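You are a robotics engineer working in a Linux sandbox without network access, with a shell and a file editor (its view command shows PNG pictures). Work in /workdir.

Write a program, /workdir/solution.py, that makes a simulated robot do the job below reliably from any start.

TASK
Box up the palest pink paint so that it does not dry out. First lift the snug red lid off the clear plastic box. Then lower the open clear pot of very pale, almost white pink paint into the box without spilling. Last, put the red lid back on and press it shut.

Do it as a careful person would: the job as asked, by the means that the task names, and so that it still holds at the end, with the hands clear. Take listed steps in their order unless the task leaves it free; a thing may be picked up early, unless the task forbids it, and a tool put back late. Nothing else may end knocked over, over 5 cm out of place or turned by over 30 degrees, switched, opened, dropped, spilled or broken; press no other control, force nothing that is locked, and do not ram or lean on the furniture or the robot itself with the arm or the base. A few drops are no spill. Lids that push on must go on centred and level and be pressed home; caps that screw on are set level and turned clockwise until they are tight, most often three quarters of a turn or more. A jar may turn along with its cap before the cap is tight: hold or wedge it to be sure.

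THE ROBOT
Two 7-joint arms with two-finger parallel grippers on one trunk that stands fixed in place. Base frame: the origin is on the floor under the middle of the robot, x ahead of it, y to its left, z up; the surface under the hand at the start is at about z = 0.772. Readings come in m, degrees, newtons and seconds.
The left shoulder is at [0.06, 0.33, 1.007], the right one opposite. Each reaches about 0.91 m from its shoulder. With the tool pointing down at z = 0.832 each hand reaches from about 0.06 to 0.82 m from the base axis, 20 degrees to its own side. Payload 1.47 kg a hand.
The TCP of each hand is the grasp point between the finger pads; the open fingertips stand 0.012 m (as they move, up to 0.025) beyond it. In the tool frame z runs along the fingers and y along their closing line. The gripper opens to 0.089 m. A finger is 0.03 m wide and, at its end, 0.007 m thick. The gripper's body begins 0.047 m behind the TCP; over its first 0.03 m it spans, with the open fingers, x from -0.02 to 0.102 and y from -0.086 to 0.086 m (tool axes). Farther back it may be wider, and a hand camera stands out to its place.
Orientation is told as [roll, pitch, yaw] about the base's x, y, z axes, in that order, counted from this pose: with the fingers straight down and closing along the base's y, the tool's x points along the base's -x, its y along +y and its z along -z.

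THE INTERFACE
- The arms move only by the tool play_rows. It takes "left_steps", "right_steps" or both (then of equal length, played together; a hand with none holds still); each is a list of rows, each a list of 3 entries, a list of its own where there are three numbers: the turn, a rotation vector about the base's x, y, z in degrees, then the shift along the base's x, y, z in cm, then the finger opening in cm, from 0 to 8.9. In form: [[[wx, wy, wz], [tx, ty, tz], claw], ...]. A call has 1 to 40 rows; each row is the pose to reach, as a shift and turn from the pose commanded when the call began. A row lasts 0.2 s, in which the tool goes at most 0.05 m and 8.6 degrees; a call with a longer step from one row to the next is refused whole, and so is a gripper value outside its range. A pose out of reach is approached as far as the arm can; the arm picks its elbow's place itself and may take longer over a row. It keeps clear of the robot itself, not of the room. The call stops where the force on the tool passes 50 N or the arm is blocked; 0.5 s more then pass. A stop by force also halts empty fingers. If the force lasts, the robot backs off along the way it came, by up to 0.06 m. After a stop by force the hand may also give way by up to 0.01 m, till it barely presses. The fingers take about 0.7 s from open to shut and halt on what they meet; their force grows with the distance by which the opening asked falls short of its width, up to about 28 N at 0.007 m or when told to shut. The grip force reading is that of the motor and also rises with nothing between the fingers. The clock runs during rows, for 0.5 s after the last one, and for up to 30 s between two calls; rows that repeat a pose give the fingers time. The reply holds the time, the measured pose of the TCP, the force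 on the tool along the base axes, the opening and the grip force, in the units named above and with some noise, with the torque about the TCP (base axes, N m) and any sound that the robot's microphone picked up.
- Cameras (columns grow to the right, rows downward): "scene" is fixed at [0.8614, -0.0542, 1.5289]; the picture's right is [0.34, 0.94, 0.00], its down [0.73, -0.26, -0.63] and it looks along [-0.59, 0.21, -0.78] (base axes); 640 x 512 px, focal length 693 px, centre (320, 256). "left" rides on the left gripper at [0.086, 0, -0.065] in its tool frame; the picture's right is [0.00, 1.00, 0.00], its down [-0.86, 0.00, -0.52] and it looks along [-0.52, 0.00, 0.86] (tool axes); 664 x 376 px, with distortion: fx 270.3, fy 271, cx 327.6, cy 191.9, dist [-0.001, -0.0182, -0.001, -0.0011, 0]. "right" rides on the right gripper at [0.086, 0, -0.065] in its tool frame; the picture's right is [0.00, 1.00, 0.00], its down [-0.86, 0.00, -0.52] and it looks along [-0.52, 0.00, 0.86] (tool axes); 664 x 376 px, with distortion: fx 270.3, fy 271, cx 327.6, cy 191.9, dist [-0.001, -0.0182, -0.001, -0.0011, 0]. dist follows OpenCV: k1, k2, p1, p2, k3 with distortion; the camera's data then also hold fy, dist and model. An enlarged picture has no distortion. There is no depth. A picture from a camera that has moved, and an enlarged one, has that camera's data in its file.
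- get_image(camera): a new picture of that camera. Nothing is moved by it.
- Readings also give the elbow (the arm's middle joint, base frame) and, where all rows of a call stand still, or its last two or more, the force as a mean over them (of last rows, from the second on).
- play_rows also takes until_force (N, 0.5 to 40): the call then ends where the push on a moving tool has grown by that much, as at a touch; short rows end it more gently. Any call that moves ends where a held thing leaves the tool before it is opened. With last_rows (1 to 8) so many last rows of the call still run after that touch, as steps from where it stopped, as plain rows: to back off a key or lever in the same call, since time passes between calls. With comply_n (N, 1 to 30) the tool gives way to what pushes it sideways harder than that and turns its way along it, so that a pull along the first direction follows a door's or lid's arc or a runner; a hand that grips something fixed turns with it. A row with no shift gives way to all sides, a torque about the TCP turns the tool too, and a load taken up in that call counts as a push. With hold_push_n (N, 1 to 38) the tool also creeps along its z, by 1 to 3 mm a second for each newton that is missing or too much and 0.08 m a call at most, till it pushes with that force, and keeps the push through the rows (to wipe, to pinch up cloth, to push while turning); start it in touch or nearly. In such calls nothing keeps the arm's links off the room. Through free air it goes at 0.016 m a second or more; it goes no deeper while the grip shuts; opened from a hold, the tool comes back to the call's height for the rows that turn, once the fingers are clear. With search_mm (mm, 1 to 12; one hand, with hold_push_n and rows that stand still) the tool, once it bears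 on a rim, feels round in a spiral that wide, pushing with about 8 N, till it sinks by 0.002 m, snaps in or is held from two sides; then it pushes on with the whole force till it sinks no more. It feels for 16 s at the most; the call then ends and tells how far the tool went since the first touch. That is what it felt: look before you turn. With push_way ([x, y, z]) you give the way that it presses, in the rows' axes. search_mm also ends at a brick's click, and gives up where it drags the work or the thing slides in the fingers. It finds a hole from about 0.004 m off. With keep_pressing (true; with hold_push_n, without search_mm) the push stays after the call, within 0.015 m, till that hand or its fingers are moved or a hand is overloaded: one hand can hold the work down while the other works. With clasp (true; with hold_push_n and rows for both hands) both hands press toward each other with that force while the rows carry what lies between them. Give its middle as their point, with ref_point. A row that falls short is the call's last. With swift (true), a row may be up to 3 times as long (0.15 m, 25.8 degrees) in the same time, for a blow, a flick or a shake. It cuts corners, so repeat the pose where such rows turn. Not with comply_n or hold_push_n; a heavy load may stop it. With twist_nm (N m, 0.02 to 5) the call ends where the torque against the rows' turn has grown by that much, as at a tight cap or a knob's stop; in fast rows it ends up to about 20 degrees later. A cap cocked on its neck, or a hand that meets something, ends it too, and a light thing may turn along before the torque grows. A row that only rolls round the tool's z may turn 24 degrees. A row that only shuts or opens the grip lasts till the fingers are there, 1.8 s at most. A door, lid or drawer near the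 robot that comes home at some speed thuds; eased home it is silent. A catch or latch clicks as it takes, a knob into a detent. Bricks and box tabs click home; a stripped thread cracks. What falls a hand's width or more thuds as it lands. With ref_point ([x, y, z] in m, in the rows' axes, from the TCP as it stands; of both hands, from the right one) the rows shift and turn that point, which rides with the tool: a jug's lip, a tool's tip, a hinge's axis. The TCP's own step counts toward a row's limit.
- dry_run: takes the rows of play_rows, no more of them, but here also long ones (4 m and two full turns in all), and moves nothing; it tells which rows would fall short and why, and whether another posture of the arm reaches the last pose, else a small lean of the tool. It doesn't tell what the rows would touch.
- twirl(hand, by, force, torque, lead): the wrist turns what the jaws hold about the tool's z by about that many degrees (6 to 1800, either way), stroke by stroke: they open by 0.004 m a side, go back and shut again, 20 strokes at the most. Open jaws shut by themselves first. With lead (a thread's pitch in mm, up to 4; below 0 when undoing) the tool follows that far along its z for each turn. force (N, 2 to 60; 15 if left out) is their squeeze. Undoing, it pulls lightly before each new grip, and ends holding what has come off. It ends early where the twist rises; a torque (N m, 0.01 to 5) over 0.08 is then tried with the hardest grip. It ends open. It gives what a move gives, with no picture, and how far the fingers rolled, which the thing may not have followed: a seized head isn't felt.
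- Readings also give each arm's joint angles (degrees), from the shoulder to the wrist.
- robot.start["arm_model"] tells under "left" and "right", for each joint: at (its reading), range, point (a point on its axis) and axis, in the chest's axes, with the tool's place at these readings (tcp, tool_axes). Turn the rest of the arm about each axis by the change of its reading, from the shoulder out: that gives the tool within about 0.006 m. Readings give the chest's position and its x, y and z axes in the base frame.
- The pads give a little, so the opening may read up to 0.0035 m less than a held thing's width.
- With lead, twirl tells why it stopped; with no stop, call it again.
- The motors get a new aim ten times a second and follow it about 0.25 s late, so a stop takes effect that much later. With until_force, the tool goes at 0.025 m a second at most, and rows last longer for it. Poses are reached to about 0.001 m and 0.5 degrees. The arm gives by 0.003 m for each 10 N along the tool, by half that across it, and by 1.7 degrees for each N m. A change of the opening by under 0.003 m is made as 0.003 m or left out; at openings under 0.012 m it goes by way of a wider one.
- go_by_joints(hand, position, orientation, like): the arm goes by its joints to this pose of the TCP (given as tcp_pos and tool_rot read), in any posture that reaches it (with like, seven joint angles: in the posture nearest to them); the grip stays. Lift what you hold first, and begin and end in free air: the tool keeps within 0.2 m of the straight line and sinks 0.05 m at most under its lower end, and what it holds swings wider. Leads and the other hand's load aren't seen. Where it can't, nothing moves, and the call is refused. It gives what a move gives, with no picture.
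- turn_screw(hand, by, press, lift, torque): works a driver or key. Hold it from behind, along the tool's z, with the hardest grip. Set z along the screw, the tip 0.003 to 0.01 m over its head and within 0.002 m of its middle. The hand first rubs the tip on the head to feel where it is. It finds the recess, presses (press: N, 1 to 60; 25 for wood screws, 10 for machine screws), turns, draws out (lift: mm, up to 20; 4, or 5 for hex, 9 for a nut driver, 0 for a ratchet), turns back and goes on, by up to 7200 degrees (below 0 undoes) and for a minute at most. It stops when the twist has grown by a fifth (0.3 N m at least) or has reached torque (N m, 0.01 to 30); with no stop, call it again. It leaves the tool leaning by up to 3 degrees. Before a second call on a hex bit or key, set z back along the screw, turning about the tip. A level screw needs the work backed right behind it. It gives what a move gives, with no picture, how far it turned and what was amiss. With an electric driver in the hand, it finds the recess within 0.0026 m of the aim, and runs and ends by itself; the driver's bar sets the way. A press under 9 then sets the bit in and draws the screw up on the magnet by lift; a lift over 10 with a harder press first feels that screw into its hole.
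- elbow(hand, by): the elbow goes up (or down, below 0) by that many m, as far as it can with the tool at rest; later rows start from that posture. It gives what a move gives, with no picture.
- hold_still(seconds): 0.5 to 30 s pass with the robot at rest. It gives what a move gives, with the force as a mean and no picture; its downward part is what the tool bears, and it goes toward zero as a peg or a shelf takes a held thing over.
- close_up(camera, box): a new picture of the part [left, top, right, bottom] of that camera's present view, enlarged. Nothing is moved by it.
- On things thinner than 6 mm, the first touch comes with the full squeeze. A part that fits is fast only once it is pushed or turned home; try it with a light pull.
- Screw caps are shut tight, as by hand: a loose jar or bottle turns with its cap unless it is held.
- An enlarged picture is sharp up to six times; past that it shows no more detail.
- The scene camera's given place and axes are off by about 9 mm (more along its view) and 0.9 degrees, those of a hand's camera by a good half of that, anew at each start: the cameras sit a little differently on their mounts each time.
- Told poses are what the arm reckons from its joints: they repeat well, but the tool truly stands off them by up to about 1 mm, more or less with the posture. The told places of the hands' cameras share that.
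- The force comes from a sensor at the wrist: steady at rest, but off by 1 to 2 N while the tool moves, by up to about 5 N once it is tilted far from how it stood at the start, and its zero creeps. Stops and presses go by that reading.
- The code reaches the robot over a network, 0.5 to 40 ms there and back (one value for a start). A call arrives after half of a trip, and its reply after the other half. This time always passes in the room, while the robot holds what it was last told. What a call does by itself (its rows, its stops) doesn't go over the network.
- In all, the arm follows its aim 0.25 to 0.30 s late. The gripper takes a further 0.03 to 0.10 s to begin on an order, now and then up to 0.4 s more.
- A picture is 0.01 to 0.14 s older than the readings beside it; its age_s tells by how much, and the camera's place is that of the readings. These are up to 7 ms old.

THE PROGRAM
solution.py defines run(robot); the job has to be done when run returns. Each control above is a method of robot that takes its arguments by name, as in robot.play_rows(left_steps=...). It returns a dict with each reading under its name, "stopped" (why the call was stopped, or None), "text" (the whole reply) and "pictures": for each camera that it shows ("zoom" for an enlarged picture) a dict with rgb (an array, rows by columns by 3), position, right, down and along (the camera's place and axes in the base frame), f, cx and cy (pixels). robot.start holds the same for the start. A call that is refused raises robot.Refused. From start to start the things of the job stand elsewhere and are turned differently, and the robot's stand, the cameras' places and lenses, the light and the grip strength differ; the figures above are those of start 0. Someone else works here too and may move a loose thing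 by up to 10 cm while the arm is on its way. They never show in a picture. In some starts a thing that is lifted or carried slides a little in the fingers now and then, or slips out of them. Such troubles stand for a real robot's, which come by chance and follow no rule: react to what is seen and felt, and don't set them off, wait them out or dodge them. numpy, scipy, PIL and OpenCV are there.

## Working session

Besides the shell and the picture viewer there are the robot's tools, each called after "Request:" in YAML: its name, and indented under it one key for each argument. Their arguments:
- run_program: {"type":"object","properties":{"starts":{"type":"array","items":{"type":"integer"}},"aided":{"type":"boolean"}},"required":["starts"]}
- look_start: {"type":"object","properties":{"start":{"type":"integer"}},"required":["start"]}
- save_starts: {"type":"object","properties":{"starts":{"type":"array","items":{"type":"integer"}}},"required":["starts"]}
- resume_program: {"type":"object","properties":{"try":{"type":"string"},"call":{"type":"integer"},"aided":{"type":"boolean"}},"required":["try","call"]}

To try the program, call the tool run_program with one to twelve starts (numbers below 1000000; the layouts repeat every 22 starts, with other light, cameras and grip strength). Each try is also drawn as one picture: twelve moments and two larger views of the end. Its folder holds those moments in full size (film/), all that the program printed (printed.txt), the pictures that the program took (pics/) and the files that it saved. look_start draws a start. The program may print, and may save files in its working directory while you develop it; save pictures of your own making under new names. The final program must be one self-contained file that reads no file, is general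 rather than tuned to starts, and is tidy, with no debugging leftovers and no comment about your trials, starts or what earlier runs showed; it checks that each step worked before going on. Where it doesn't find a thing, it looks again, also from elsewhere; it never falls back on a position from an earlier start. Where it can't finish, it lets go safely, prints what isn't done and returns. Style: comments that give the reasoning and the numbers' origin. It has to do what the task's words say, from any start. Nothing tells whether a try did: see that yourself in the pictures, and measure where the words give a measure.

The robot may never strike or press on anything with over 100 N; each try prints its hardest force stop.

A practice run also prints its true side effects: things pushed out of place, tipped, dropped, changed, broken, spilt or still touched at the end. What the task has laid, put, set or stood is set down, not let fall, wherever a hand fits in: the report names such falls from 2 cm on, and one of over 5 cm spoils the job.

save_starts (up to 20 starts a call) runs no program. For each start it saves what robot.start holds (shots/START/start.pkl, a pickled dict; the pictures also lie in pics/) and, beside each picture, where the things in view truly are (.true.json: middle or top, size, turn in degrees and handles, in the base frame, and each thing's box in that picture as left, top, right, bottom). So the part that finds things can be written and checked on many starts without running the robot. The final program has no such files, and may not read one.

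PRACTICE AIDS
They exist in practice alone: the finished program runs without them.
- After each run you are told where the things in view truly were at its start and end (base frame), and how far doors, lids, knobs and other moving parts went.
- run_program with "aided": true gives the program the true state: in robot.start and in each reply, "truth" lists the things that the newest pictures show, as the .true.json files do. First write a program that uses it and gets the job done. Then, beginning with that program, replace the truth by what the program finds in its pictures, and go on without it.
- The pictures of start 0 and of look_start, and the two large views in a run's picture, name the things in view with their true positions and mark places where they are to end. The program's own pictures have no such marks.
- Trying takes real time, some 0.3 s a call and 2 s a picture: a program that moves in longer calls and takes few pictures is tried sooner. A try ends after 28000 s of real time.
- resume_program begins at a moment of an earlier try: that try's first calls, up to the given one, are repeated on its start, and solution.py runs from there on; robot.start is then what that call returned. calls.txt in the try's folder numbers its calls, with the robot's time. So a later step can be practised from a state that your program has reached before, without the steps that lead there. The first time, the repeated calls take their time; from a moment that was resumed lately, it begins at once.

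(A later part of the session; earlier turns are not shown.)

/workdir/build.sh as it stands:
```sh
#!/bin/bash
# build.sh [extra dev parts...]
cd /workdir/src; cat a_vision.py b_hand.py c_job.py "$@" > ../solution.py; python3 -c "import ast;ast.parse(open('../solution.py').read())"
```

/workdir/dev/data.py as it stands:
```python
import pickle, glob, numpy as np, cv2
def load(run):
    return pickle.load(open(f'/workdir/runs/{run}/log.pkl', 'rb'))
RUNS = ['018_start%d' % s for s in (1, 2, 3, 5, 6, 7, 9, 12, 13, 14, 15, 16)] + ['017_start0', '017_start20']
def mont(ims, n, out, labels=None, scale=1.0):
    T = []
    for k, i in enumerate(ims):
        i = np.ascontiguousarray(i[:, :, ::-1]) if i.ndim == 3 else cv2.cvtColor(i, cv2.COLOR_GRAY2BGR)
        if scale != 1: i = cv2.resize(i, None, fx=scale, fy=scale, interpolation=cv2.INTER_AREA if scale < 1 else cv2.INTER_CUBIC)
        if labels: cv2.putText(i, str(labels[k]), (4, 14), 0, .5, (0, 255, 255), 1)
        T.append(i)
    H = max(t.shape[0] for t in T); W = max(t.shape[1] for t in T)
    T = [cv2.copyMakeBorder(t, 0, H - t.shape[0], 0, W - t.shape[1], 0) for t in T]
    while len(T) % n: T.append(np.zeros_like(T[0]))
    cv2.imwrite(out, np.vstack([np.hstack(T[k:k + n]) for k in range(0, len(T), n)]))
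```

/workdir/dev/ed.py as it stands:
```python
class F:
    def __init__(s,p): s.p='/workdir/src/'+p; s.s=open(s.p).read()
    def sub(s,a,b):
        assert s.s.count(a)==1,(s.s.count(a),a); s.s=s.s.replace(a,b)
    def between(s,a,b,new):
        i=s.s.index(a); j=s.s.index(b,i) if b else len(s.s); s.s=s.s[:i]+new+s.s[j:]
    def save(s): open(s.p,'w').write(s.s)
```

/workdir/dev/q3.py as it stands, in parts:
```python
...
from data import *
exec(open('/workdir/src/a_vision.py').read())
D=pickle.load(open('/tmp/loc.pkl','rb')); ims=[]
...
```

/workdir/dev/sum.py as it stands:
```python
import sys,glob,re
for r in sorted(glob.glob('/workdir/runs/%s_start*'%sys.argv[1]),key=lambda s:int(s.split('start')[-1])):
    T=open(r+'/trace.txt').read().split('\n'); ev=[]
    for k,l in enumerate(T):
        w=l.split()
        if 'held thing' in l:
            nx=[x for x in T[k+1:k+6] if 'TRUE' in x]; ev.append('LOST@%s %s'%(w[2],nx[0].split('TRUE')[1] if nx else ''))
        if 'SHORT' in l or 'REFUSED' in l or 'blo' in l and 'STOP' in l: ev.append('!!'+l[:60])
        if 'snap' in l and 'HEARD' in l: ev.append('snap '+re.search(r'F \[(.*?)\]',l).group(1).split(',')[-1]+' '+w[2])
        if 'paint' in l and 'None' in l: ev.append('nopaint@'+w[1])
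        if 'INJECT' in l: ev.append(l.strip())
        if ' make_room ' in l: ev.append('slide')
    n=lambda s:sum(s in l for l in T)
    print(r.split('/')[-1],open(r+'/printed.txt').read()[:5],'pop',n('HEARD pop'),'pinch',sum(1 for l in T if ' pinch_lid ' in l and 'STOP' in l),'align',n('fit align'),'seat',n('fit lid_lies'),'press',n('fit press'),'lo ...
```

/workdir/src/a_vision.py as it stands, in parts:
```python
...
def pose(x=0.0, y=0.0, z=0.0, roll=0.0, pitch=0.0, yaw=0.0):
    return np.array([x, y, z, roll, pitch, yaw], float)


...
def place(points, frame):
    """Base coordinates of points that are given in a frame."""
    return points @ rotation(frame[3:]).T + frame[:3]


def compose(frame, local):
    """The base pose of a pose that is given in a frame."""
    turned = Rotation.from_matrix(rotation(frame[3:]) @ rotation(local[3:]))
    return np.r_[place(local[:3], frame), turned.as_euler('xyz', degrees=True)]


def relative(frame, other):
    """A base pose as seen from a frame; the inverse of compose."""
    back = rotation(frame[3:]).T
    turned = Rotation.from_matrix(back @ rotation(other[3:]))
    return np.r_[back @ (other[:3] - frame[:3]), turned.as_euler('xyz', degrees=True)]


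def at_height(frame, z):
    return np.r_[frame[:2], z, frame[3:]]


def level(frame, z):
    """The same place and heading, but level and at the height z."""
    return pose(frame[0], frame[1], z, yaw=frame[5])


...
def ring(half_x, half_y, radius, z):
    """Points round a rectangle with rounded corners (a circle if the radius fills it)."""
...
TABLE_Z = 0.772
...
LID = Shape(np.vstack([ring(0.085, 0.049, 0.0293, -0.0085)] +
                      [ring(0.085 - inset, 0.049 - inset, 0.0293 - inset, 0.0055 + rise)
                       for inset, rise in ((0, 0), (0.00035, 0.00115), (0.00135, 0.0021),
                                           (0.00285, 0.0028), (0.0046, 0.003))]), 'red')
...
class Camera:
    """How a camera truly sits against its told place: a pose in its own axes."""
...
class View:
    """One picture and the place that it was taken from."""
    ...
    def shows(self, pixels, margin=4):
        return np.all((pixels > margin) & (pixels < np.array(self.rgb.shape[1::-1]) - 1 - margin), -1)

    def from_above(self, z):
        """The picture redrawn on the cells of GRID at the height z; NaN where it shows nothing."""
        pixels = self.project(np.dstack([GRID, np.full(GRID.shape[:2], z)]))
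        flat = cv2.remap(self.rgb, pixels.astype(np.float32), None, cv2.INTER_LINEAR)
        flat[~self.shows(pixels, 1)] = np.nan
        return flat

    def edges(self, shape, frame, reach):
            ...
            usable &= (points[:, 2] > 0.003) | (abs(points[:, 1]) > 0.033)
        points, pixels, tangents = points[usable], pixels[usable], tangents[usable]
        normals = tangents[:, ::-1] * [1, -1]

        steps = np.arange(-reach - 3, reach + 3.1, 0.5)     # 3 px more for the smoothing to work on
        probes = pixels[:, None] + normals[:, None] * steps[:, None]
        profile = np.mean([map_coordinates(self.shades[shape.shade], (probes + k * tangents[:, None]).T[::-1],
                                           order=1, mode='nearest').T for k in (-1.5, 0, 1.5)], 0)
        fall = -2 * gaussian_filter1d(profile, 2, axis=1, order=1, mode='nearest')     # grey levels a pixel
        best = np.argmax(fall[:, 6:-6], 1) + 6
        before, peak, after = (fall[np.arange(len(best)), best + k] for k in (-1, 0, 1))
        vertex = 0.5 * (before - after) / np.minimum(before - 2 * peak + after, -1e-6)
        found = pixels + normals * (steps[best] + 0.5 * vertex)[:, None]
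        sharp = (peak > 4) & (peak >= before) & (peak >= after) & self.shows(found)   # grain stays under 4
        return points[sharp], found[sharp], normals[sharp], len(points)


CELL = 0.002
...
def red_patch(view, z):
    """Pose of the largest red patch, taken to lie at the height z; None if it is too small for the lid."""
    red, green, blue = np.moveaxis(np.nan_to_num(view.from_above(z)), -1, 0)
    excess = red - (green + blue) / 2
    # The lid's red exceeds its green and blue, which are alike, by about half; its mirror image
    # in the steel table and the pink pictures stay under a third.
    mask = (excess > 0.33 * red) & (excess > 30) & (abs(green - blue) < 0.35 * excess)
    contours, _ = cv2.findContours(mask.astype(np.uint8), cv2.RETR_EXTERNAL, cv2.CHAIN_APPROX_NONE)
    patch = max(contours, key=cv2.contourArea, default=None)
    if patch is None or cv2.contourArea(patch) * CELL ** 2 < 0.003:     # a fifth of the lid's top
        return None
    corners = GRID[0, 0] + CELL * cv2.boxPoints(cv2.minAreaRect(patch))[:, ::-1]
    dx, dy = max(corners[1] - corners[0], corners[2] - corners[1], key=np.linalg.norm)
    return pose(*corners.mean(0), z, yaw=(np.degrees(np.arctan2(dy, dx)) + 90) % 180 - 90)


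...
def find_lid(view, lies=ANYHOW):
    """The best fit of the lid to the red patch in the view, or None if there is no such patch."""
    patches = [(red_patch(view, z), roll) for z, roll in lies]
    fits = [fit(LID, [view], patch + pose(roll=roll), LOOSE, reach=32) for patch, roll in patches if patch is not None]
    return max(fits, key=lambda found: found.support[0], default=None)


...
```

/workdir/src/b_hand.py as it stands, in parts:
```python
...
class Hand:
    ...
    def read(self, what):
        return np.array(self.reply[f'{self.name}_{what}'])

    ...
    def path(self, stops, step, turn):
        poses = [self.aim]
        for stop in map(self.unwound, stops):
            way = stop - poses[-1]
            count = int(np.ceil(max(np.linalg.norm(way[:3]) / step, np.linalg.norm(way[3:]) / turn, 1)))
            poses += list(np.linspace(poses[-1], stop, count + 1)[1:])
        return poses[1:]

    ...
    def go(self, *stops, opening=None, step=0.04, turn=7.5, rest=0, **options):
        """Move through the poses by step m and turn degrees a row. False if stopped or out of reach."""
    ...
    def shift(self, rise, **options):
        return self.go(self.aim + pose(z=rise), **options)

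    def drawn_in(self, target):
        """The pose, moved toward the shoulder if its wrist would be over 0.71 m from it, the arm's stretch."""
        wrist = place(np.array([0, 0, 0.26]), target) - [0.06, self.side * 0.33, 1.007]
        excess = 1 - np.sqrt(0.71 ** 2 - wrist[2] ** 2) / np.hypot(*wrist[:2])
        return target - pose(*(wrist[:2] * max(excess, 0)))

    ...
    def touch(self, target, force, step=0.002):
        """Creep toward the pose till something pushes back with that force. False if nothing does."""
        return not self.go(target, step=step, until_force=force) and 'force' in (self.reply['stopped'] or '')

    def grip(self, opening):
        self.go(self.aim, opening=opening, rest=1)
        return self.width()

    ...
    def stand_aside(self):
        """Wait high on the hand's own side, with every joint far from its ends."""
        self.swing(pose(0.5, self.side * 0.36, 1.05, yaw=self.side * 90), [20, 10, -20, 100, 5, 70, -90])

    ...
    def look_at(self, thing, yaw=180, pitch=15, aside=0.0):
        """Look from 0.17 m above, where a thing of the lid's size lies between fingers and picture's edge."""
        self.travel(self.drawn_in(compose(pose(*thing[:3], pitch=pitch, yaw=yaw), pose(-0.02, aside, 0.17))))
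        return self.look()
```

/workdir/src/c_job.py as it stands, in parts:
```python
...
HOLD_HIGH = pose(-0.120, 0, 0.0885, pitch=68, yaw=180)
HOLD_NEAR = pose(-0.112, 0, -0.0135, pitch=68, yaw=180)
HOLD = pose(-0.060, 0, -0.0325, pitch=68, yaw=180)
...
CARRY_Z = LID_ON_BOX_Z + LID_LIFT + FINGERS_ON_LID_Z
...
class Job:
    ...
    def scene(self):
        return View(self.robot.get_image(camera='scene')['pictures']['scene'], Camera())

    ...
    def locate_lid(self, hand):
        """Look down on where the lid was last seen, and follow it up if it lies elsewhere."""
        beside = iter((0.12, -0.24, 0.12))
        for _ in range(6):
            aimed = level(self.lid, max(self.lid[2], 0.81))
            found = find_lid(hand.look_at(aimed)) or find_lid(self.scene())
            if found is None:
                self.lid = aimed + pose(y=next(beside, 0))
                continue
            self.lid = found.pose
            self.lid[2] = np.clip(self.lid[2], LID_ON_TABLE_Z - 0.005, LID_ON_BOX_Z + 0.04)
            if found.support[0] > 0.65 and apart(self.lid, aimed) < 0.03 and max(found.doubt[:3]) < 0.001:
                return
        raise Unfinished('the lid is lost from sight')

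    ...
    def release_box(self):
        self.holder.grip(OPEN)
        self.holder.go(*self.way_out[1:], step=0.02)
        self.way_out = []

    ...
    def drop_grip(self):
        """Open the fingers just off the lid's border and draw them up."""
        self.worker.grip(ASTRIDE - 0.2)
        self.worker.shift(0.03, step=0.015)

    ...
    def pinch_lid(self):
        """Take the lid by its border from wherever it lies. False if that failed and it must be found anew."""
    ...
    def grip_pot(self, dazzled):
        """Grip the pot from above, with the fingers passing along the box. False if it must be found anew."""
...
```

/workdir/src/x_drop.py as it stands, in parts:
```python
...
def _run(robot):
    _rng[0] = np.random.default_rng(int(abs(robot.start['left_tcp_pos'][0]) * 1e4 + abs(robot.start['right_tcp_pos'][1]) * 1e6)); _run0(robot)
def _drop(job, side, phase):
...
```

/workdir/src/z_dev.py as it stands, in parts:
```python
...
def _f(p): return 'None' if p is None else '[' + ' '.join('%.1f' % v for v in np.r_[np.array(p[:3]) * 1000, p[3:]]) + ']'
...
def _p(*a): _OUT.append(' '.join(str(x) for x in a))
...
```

View /tmp/m.png

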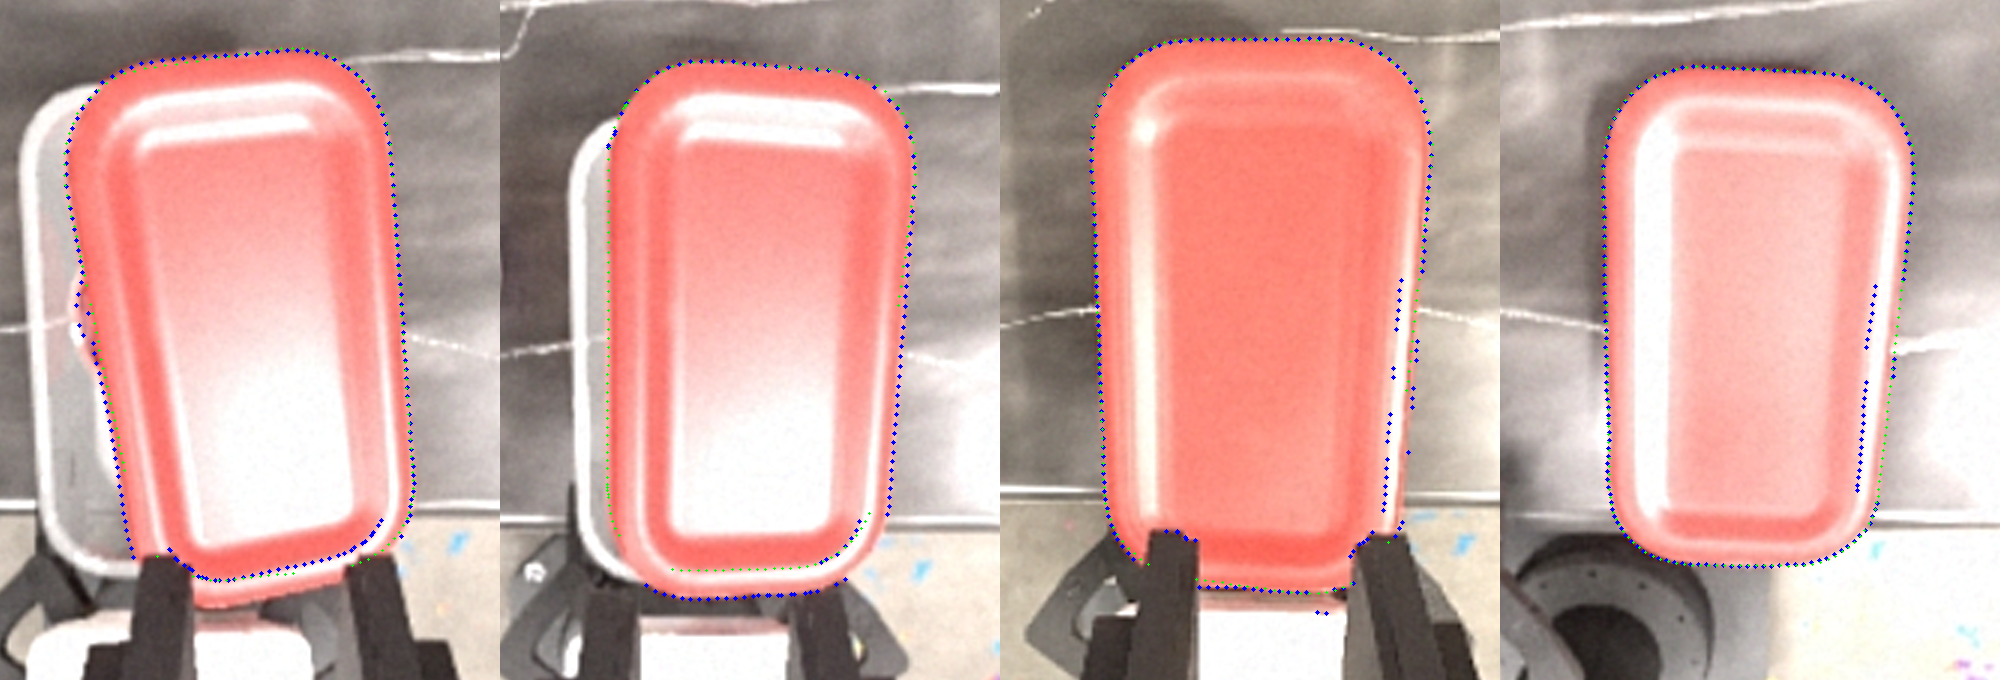

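```bash
cd /workdir && cp src/a_vision.py /tmp/a_old.py && python3 - <<'EOF'
import sys; sys.path.insert(0,'dev')
from ed import F
f=F('a_vision.py')
f.sub('''        fall = -2 * gaussian''','''        if shape is LID and reach > 4:      # a glint on the border has red beyond it, so such dips are filled
            profile = np.maximum.accumulate(profile[:, ::-1], 1)[:, ::-1]
        fall = -2 * gaussian''')
f.sub('''    # in the steel table and the pink pictures stay under a third.
    mask = (excess > 0.33 * red) & (excess > 30) & (abs(green - blue) < 0.35 * excess)''','''    # in the steel table and the pink pictures stay under a third. Where red is clipped, less of it shows.
    mask = (excess > np.where(red > 250, 0.2, 0.33) * red) & (excess > 30) & (abs(green - blue) < 0.35 * excess)''')
f.save()
EOF
cat > dev/q1.py <<'EOF'
import sys,glob,pickle; sys.path.insert(0,'/workdir/dev')
from data import *
D=[]
for r in sorted(sum([glob.glob('/workdir/runs/%s_*'%k) for k in sys.argv[1:]],[])):
    n=r.split('/')[-1]; L=load(n); S=pickle.load(open(r+'/states.pkl','rb'))
    last=S[max(S)]
    for i,e in enumerate(L):
        if e['tag'] in ('locate_lid','calibrate','spot_box'):
            st=S[e['n']-1]
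            err=np.zeros(6) if e['cam']=='scene' or e['tag']!='locate_lid' else st['hands'][e['cam']][2]
            D.append(dict(run=n,i=i,tag=e['tag'],cam=e['cam'],pic=e['pic'],err=err,prior=st['lid'],box=st['box'],true=e['known']['lid']))
pickle.dump(D,open('/tmp/loc.pkl','wb')); print(len(D))
EOF
python3 dev/q1.py 024 025 026 034
cat > dev/q2.py <<'EOF'
import sys,glob,pickle; sys.path.insert(0,'/workdir/dev')
from multiprocessing import Pool
import numpy as np
M=[]
for p in ('/tmp/a_old.py','/workdir/src/a_vision.py'):
    m={}; exec(open(p).read(),m); M.append(m)
D=pickle.load(open('/tmp/loc.pkl','rb'))
def one(k):
    d=D[k]; out=[]
    for m in M:
        c=m['Camera'](); c.error=d['err']; v=m['View'](d['pic'],c)
        f=m['find_lid'](v, m['ANYHOW'] if d['tag']=='locate_lid' else m['ON_BOX'])
        out.append((0,99,99) if f is None else (round(float(f.support[0]),2), round(1000*float(np.linalg.norm(f.pose[:3]-d['true']['centre'])),1), round(float(m['tilt'](f.pose)-d['true']['tilt']),1)))
    return out
if __name__=='__main__':
    with Pool(2) as P: R=P.map(one,range(len(D)))
    for d,o in zip(D,R):
        if abs(o[0][0]-o[1][0])>0.05 or abs(o[0][1]-o[1][1])>2 or o[1][0]<(0.8 if d['cam']!='scene' else .4): print(d['run'],d['i'],d['tag'],d['cam'],d['true']['tilt'],o)
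EOF
time OMP_NUM_THREADS=1 python3 dev/q2.py
```

```text
569
024_start6 1 spot_box left 0 [(0, 99, 99), (0, 99, 99)]
025_start40 1 spot_box left 0 [(0, 99, 99), (0, 99, 99)]
034_start78 33 locate_lid left 4 [(0.8, 2.8, 18.2), (0.96, 2.7, 0.0)]
034_start78 55 locate_lid left 7 [(0.71, 3.4, 2.3), (0.92, 2.0, -2.8)]
034_start79 15 locate_lid left 12 [(0.72, 10.0, -2.5), (1.0, 2.7, 2.2)]
034_start79 22 locate_lid left 3 [(0, 99, 99), (1.0, 4.0, 3.4)]
034_start79 36 locate_lid left 13 [(0.62, 9.5, -4.3), (0.92, 2.4, 1.3)]
034_start79 37 locate_lid left 13 [(0.62, 9.9, -3.3), (0.91, 2.3, 1.3)]
034_start79 38 locate_lid left 13 [(0.66, 6.5, -7.7), (0.93, 2.0, 0.7)]
034_start79 39 locate_lid left 13 [(0.62, 8.1, -6.4), (0.91, 2.4, 1.3)]
034_start79 40 locate_lid left 13 [(0.62, 9.3, -4.6), (0.92, 2.4, 1.3)]
real	1m44.267s
user	3m4.690s
sys	0m12.838s
```

```bash
cd /workdir && python3 - <<'EOF'
import sys; sys.path.insert(0,'dev')
from ed import F
f=F('c_job.py')
f.sub('''        for _ in range(6):
            aimed = level(self.lid, max(self.lid[2], 0.81))
            found = find_lid(hand.look_at(aimed)) or find_lid(self.scene())''','''        for aside in (0, 0, 0.04, -0.04, 0.02, -0.02):      # glare lies elsewhere in each view
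            aimed = level(self.lid, max(self.lid[2], 0.81))
            found = find_lid(hand.look_at(aimed, aside=aside)) or find_lid(self.scene())''')
f.save()
EOF
cat > dev/q4.py <<'EOF'
import sys,glob,pickle; sys.path.insert(0,'/workdir/dev')
from data import *
exec(open('/workdir/src/a_vision.py').read())
ims=[]
for r in ('034_start72','034_start78','034_start80'):
    e=load(r)[0]; v=View(e['pic'],Camera()); im=np.nan_to_num(v.from_above(TABLE_Z)).astype(np.uint8)[::-1,::-1].copy()
    for x in np.arange(.3,.95,.1): cv2.line(im,(0,int((0.95-x)/CELL)),(500,int((0.95-x)/CELL)),(255,255,0),1); cv2.putText(im,'%.1f'%x,(2,int((0.95-x)/CELL)-2),0,.4,(255,255,0))
    for y in np.arange(-.4,.5,.1): cv2.line(im,(int((0.5-y)/CELL),0),(int((0.5-y)/CELL),375),(255,255,0),1); cv2.putText(im,'%.1f'%y,(int((0.5-y)/CELL)+2,370),0,.4,(255,255,0))
    ims.append(im)
mont(ims,3,'/tmp/m.png',scale=1.3)
EOF
python3 dev/q4.py
```

```text
(no output)
```

View /tmp/m.png

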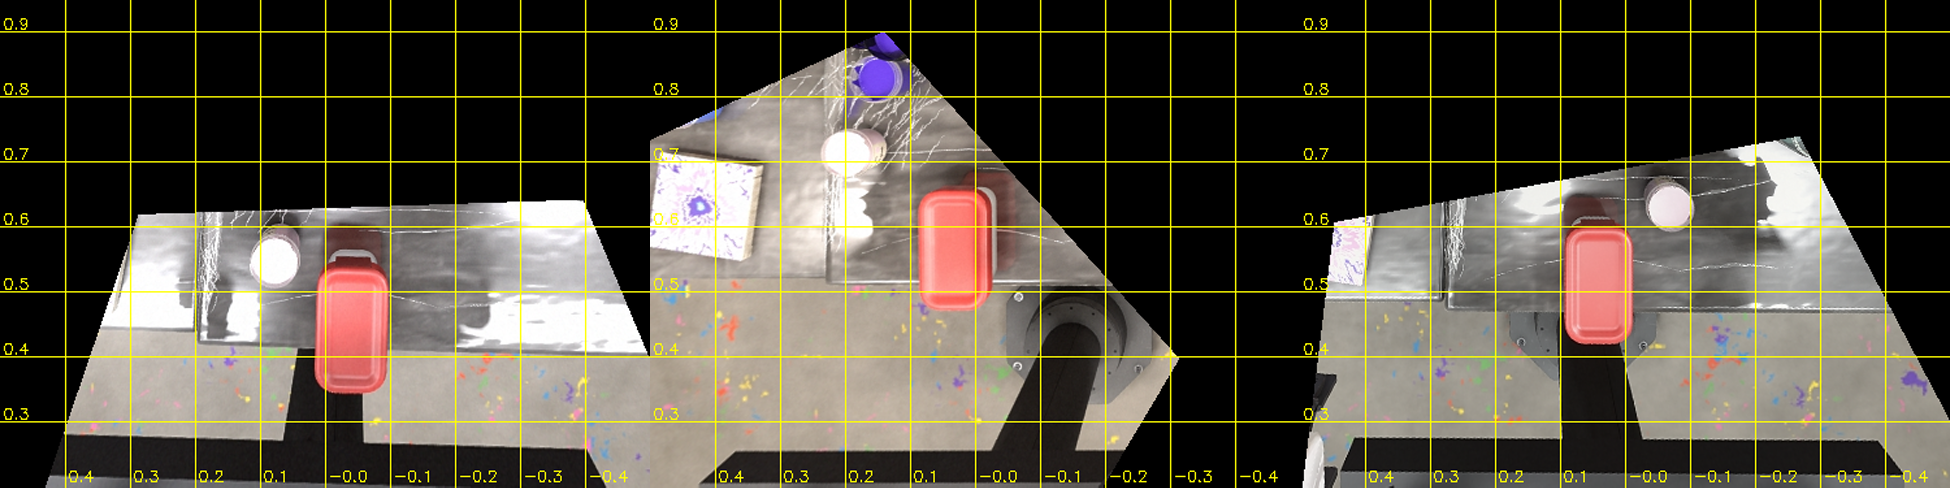

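```bash
cd /workdir && cat > src/x_move.py <<'EOF'

# ---- staged moves of box, pot and lid; the program keeps its old belief
_rng = [None]
_run0 = _run
def _run(robot):
    _rng[0] = np.random.default_rng(int(abs(robot.start['left_tcp_pos'][0]) * 1e4 + abs(robot.start['right_tcp_pos'][1]) * 1e6)); _run0(robot)
def _gap(frame, p):   # distance from a lid-sized rounded rectangle to a point
    return np.linalg.norm(np.maximum(abs(relative(frame, pose(*p[:3]))[:2]) - [0.056, 0.02], 0)) - 0.029
def _off(r):
    a = r.uniform(0, 2 * np.pi); d = r.uniform(0.04, 0.1); return pose(d * np.cos(a), d * np.sin(a))
_hold, _pot, _on = Job.hold_box, Job.put_pot_in, Job.put_lid_on
def hold_box(self):
    r = _rng[0]; h = self.holder
    if r.random() < 0.75:
        old = self.lid.copy(); _hold(self)
        for _ in range(500):
            d = _off(r) + pose(yaw=r.uniform(-20, 20))
            if 0 < d[0] < 0.07 and all(_gap(self.box + k * d, self.pot) > 0.034 + 0.008 for k in np.linspace(.3, 1, 6)): break
        new = self.box + d
        h.go(*[compose(self.box + k * d, HOLD) for k in (.33, .66, 1)], step=0.008, turn=2)
        self.way_out = [compose(new, s) for s in (HOLD, HOLD_NEAR, HOLD_HIGH)]
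        self.release_box(); h.stand_aside(); self.lid = old
        _p('   INJECT box', _f(d))
    _hold(self)
def put_pot_in(self):
    r = _rng[0]; w = self.worker; b = self.box_at_first
    old = self.pot.copy()
    if self.grip_pot(False):
        for _ in range(500):
            d = _off(r); n = self.pot + d
            if b[0] - 0.025 < n[0] < b[0] + 0.16 and n[1] < b[1] + 0.195 and min(_gap(self.box, n), _gap(self.lid, n)) > 0.034 + 0.006: break
        else: d = pose()
        a = w.aim.copy()
        w.go(a + pose(z=0.07), a + d + pose(z=0.07), step=0.012); w.touch(w.aim - pose(z=0.078), 3, step=0.005)
        w.grip(8.2); w.shift(0.06, step=0.02); _p('   INJECT pot', _f(d))
    w.go(w.drawn_in(at_height(w.aim, 0.96))); self.pot = old
    _pot(self)
def put_lid_on(self):
    r = _rng[0]; w = self.worker; b = self.box_at_first
    self.locate_lid(w); old = self.lid.copy()
    if self.pinch_lid():
        for _ in range(2000):
            d = _off(r) + pose(yaw=r.uniform(-25, 25)); n = self.lid + d
            pts = place(ring(.085, .049, .029, 0), n)
            if b[0] - 0.01 < n[0] < b[0] + 0.11 and n[1] < b[1] + 0.19 and min(_gap(self.box, p) for p in pts) > 0.012: break
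        else: d = pose(); n = self.lid
        t = compose(n, relative(self.lid, w.aim))
        w.go(at_height(w.aim, CARRY_Z), at_height(t, CARRY_Z), step=0.025); w.touch(t - pose(z=0.006), 5, step=0.004); self.drop_grip()
        _p('   INJECT lid', _f(d))
    w.go(w.drawn_in(at_height(w.aim, 0.96))); self.lid = old
    _on(self)
Job.hold_box, Job.put_pot_in, Job.put_lid_on = hold_box, put_pot_in, put_lid_on
EOF
./build.sh z_dev.py x_move.py
```

```text
(no output)
```

Request:
run_program:
  starts: [82,83,84,85,86,87,88,89,90,91]
  aided: true

```text
start 82: the program ran to its end; ended at 221 s after 164 calls; force stops 0; side effects: none; picture: runs/035_start82/film.png
truly, at the start (base frame, m): odds box middle [0.53, -0.05, 0.802], turned 0.0 degrees; pot of pale pink paint middle [0.669, 0.058, 0.799], turned 93.0 degrees; lid middle [0.53, -0.05, 0.831], turned 0.0 degrees
truly, at the end (base frame, m): odds box middle [0.567, -0.076, 0.802], turned -12.0 degrees; lid middle [0.567, -0.076, 0.831], turned -12.0 degrees; finished canvas middle [0.57, 0.38, 0.756], turned -99.0 degrees; pot of violet paint middle [0.777, -0.095, 0.799], turned -143.0 degrees; pot of cobalt paint middle [0.731, 0.386, 0.775], turned -131.0 degrees; pot of violet paint middle [0.771, 0.069, 0.799], turned -139.0 degrees; pot of violet paint middle [0.831, 0.012, 0.855], turned -121.0 degrees; pot lid middle [0.831, 0.011, 0.822], turned -125.0 degrees; pot of violet paint middle [0.831, 0.011, 0.799], turned -125.0 degrees; sheet of paper middle [0.55, 0.64, 0.748], its own corners [[0.471, 0.741, 0.748], [0.482, 0.531, 0.749], [0.629, 0.539, 0.748], [0.618, 0.749, 0.748]], 100% lying open; pot of cobalt paint middle [0.813, 0.387, 0.775], turned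 -109.0 degrees; pot of purple paint middle [0.853, -0.091, 0.799], turned -141.0 degrees; cup of sky blue paint middle [0.799, 0.483, 0.775], turned -126.0 degrees; pot of cobalt paint middle [0.817, 0.302, 0.775], turned -141.0 degrees; rinse jar middle [0.76, -0.345, 0.822], turned -90.0 degrees; pot of violet paint middle [0.848, 0.086, 0.799], turned -137.0 degrees
Done: the pot is in the box and the lid is shut.
t 221.4

start 83: the program ran to its end; ended at 225 s after 165 calls; force stops 0; side effects: none; picture: runs/035_start83/film.png
truly, at the start (base frame, m): odds box middle [0.53, -0.05, 0.802], turned 0.0 degrees; pot of pale pink paint middle [0.651, 0.071, 0.799], turned -121.0 degrees; lid middle [0.53, -0.05, 0.831], turned 0.0 degrees; finished canvas middle [0.57, 0.38, 0.756], turned -99.0 degrees; pot of violet paint middle [0.771, 0.069, 0.799], turned -139.0 degrees
truly, at the end (base frame, m): odds box middle [0.53, -0.1, 0.802], turned 13.0 degrees; lid middle [0.53, -0.1, 0.831], turned 13.0 degrees; finished canvas middle [0.57, 0.38, 0.756], turned -99.0 degrees; pot of cobalt paint middle [0.731, 0.386, 0.775], turned -131.0 degrees; pot of violet paint middle [0.777, -0.095, 0.799], turned -143.0 degrees; sheet of paper middle [0.55, 0.64, 0.748], its own corners [[0.471, 0.741, 0.748], [0.482, 0.531, 0.749], [0.63, 0.539, 0.748], [0.619, 0.749, 0.748]], 100% lying open; pot of cobalt paint middle [0.813, 0.387, 0.775], turned -109.0 degrees; rinse jar middle [0.76, -0.345, 0.822], turned -90.0 degrees; cup of sky blue paint middle [0.799, 0.483, 0.775], turned -126.0 degrees; pot of cobalt paint middle [0.817, 0.301, 0.775], turned -141.0 degrees; pot of violet paint middle [0.771, 0.069, 0.799], turned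 -139.0 degrees; pot of violet paint middle [0.831, 0.012, 0.855], turned -121.0 degrees
Done: the pot is in the box and the lid is shut.
t 225.2

start 84: the program ran to its end; ended at 214 s after 164 calls; force stops 0; side effects: none; picture: runs/035_start84/film.png
truly, at the start (base frame, m): odds box middle [0.48, 0.0, 0.802], turned 0.0 degrees; pot of pale pink paint middle [0.59, 0.168, 0.799], turned -154.0 degrees; lid middle [0.48, 0.0, 0.831], turned 0.0 degrees; rinse jar middle [0.71, -0.295, 0.822], turned -90.0 degrees; finished canvas middle [0.52, 0.43, 0.756], turned -99.0 degrees; pot of violet paint middle [0.727, -0.045, 0.799], turned -143.0 degrees; pot of violet paint middle [0.721, 0.119, 0.799], turned -139.0 degrees
truly, at the end (base frame, m): odds box middle [0.507, -0.064, 0.802], turned -4.0 degrees; lid middle [0.507, -0.064, 0.831], turned -4.0 degrees; finished canvas middle [0.52, 0.43, 0.756], turned -99.0 degrees; pot of cobalt paint middle [0.681, 0.436, 0.775], turned -131.0 degrees; pot of violet paint middle [0.727, -0.045, 0.799], turned -143.0 degrees; pot of cobalt paint middle [0.767, 0.351, 0.775], turned -141.0 degrees; pot of cobalt paint middle [0.763, 0.437, 0.775], turned -109.0 degrees; pot of violet paint middle [0.721, 0.119, 0.799], turned -139.0 degrees; cup of sky blue paint middle [0.749, 0.533, 0.775], turned -126.0 degrees; rinse jar middle [0.71, -0.295, 0.822], turned -90.0 degrees; pot of violet paint middle [0.781, 0.062, 0.855], turned -121.0 degrees; pot lid middle [0.781, 0.061, 0.822], turned -125.0 degrees; pot of violet paint middle [0.781, 0.061, 0.799], turned -125.0 degrees; pot of purple paint middle [0.803, -0.042, 0.799], turned -141.0 degrees; pot of violet paint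 middle [0.808, -0.133, 0.799], turned 28.0 degrees; sheet of paper middle [0.5, 0.69, 0.748], its own corners [[0.421, 0.791, 0.748], [0.432, 0.581, 0.749], [0.58, 0.589, 0.748], [0.569, 0.799, 0.748]], 100% lying open
Done: the pot is in the box and the lid is shut.
t 214.3

start 85: the program ran to its end; ended at 220 s after 178 calls; force stops 0; side effects: none; picture: runs/035_start85/film.png
truly, at the start (base frame, m): odds box middle [0.53, 0.0, 0.802], turned 0.0 degrees; pot of pale pink paint middle [0.648, 0.149, 0.799], turned 69.0 degrees; lid middle [0.53, 0.0, 0.831], turned 0.0 degrees
truly, at the end (base frame, m): odds box middle [0.582, -0.008, 0.802], turned -18.0 degrees; pot of pale pink paint middle [0.594, -0.012, 0.803], turned 66.0 degrees; lid middle [0.582, -0.008, 0.831], turned -18.0 degrees; finished canvas middle [0.57, 0.43, 0.756], turned -99.0 degrees; pot of violet paint middle [0.771, 0.119, 0.799], turned -139.0 degrees; pot of violet paint middle [0.777, -0.045, 0.799], turned -143.0 degrees; pot of cobalt paint middle [0.731, 0.436, 0.775], turned -131.0 degrees; pot of violet paint middle [0.831, 0.062, 0.855], turned -121.0 degrees; pot lid middle [0.831, 0.061, 0.822], turned -125.0 degrees; pot of violet paint middle [0.831, 0.061, 0.799], turned -125.0 degrees; pot of purple paint middle [0.853, -0.042, 0.799], turned -141.0 degrees; pot of violet paint middle [0.848, 0.136, 0.799], turned -137.0 degrees; pot of cobalt paint middle [0.817, 0.351, 0.775], turned -141.0 degrees; pot of cobalt paint middle [0.813, 0.437, 0.775], turned -109.0 degrees; pot of violet paint middle [0.858, -0.133, 0.799], turned 28.0 degrees; cup of sky blue paint middle [0.799, 0.533, 0.775], turned -126.0 degrees
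Done: the pot is in the box and the lid is shut.
t 219.8

start 86: the program ran to its end; ended at 196 s after 149 calls; force stops 0; side effects: none; picture: runs/035_start86/film.png
truly, at the start (base frame, m): odds box middle [0.58, 0.05, 0.802], turned 0.0 degrees; pot of pale pink paint middle [0.723, -0.071, 0.799], turned -159.0 degrees; lid middle [0.58, 0.05, 0.831], turned 0.0 degrees
truly, at the end (base frame, m): odds box middle [0.58, 0.049, 0.802], turned 0.0 degrees; pot of pale pink paint middle [0.591, 0.049, 0.803], turned -161.0 degrees; lid middle [0.58, 0.049, 0.831], turned 0.0 degrees; pot of violet paint middle [0.827, 0.005, 0.799], turned -143.0 degrees; pot of violet paint middle [0.821, 0.169, 0.799], turned -139.0 degrees; rinse jar middle [0.81, -0.245, 0.822], turned -90.0 degrees; pot of violet paint middle [0.881, 0.112, 0.855], turned -121.0 degrees; canvas middle [0.835, -0.4, 0.78], turned -88.0 degrees; pot lid middle [0.881, 0.111, 0.822], turned -125.0 degrees; pot of violet paint middle [0.881, 0.111, 0.799], turned -125.0 degrees
Done: the pot is in the box and the lid is shut.
t 196.3

start 87: the program ran to its end; ended at 224 s after 177 calls; force stops 0; side effects: none; picture: runs/035_start87/film.png
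truly, at the start (base frame, m): odds box middle [0.53, -0.05, 0.802], turned 0.0 degrees; pot of pale pink paint middle [0.596, 0.081, 0.799], turned -16.0 degrees; lid middle [0.53, -0.05, 0.831], turned 0.0 degrees
truly, at the end (base frame, m): lid middle [0.59, -0.126, 0.831], turned -7.0 degrees; finished canvas middle [0.57, 0.38, 0.756], turned -99.0 degrees; pot of violet paint middle [0.777, -0.095, 0.799], turned -143.0 degrees; pot of cobalt paint middle [0.731, 0.386, 0.775], turned -131.0 degrees; pot of violet paint middle [0.771, 0.069, 0.799], turned -139.0 degrees; rinse jar middle [0.76, -0.345, 0.822], turned -90.0 degrees; pot of violet paint middle [0.831, 0.012, 0.855], turned -121.0 degrees; pot lid middle [0.831, 0.011, 0.822], turned -125.0 degrees; pot of violet paint middle [0.831, 0.011, 0.799], turned -125.0 degrees; pot of purple paint middle [0.853, -0.091, 0.799], turned -141.0 degrees; pot of violet paint middle [0.858, -0.183, 0.799], turned 28.0 degrees; sheet of paper middle [0.55, 0.64, 0.748], its own corners [[0.471, 0.741, 0.748], [0.482, 0.531, 0.749], [0.629, 0.539, 0.748], [0.618, 0.749, 0.748]], 100% lying open; pot of cobalt paint middle [0.813, 0.387, 0.775], turned -109.0 degrees; cup of sky blue paint middle [0.799, 0.483, 0.775], turned -126.0 degrees; pot of cobalt paint middle [0.817, 0.302, 0.775], turned -141.0 degrees; pot of violet paint middle [0.848, 0.086, 0.799], turned -137.0 degrees
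Done: the pot is in the box and the lid is shut.
t 223.8

start 88: the program ran to its end; ended at 185 s after 148 calls; force stops 0; side effects: none; picture: runs/035_start88/film.png
truly, at the start (base frame, m): odds box middle [0.48, 0.05, 0.802], turned 0.0 degrees; pot of pale pink paint middle [0.59, 0.218, 0.799], turned 125.0 degrees; lid middle [0.48, 0.05, 0.831], turned 0.0 degrees
truly, at the end (base frame, m): odds box middle [0.48, 0.05, 0.802], turned 0.0 degrees; pot of pale pink paint middle [0.492, 0.049, 0.803], turned 125.0 degrees; lid middle [0.48, 0.05, 0.831], turned 0.0 degrees; finished canvas middle [0.52, 0.48, 0.756], turned -99.0 degrees; pot of cobalt paint middle [0.681, 0.486, 0.775], turned -131.0 degrees; pot of violet paint middle [0.727, 0.005, 0.799], turned -143.0 degrees; pot of violet paint middle [0.721, 0.169, 0.799], turned -139.0 degrees; pot of cobalt paint middle [0.767, 0.401, 0.775], turned -141.0 degrees; pot of cobalt paint middle [0.763, 0.487, 0.775], turned -109.0 degrees; pot of violet paint middle [0.781, 0.112, 0.855], turned -121.0 degrees; pot of violet paint middle [0.798, 0.186, 0.799], turned -137.0 degrees; pot lid middle [0.781, 0.111, 0.822], turned -125.0 degrees; cup of sky blue paint middle [0.749, 0.583, 0.775], turned -126.0 degrees; pot of violet paint middle [0.781, 0.111, 0.799], turned -125.0 degrees
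Done: the pot is in the box and the lid is shut.
t 185.5

start 89: the program ran to its end; ended at 215 s after 166 calls; force stops 0; side effects: none; picture: runs/035_start89/film.png
truly, at the start (base frame, m): odds box middle [0.53, -0.05, 0.802], turned 0.0 degrees; pot of pale pink paint middle [0.661, -0.171, 0.799], turned -147.0 degrees; lid middle [0.53, -0.05, 0.831], turned 0.0 degrees
truly, at the end (base frame, m): odds box middle [0.557, -0.085, 0.802], turned -7.0 degrees; lid middle [0.557, -0.085, 0.831], turned -7.0 degrees; rinse jar middle [0.76, -0.345, 0.822], turned -90.0 degrees; pot of violet paint middle [0.777, -0.095, 0.799], turned -143.0 degrees; pot of violet paint middle [0.771, 0.069, 0.799], turned -139.0 degrees; pot of violet paint middle [0.831, 0.012, 0.855], turned -121.0 degrees; pot lid middle [0.831, 0.011, 0.822], turned -125.0 degrees; canvas middle [0.785, -0.5, 0.78], turned -88.0 degrees; pot of violet paint middle [0.831, 0.011, 0.799], turned -125.0 degrees; pot of purple paint middle [0.853, -0.092, 0.799], turned -141.0 degrees
Done: the pot is in the box and the lid is shut.
t 215.2

start 90: the program ran to its end; ended at 221 s after 163 calls; force stops 0; side effects: none; picture: runs/035_start90/film.png
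truly, at the start (base frame, m): odds box middle [0.53, -0.05, 0.802], turned 0.0 degrees; pot of pale pink paint middle [0.679, -0.132, 0.799], turned 1.0 degrees; lid middle [0.53, -0.05, 0.831], turned 0.0 degrees
truly, at the end (base frame, m): odds box middle [0.539, -0.097, 0.802], turned 16.0 degrees; lid middle [0.539, -0.097, 0.831], turned 16.0 degrees; rinse jar middle [0.76, -0.345, 0.822], turned -90.0 degrees; pot of violet paint middle [0.777, -0.095, 0.799], turned -143.0 degrees; canvas middle [0.785, -0.5, 0.78], turned -88.0 degrees; pot of violet paint middle [0.771, 0.069, 0.799], turned -139.0 degrees; pot of violet paint middle [0.831, 0.012, 0.855], turned -121.0 degrees; pot lid middle [0.831, 0.011, 0.822], turned -125.0 degrees; pot of violet paint middle [0.831, 0.011, 0.799], turned -125.0 degrees; pot of purple paint middle [0.853, -0.092, 0.799], turned -141.0 degrees
Done: the pot is in the box and the lid is shut.
t 221.4

start 91: the program ran to its end; ended at 208 s after 173 calls; force stops 0; side effects: none; picture: runs/035_start91/film.png
truly, at the start (base frame, m): odds box middle [0.58, 0.0, 0.802], turned 0.0 degrees; pot of pale pink paint middle [0.635, -0.114, 0.799], turned -95.0 degrees; lid middle [0.58, 0.0, 0.831], turned 0.0 degrees
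truly, at the end (base frame, m): odds box middle [0.58, -0.001, 0.802], turned 0.0 degrees; lid middle [0.58, -0.001, 0.831], turned 0.0 degrees; pot of violet paint middle [0.827, -0.045, 0.799], turned -143.0 degrees; rinse jar middle [0.81, -0.295, 0.822], turned -90.0 degrees; pot of violet paint middle [0.821, 0.119, 0.799], turned -139.0 degrees; pot of violet paint middle [0.881, 0.062, 0.855], turned -121.0 degrees; pot lid middle [0.881, 0.061, 0.822], turned -125.0 degrees; canvas middle [0.835, -0.45, 0.78], turned -88.0 degrees; pot of violet paint middle [0.881, 0.061, 0.799], turned -125.0 degrees
Done: the pot is in the box and the lid is shut.
t 208.1
```

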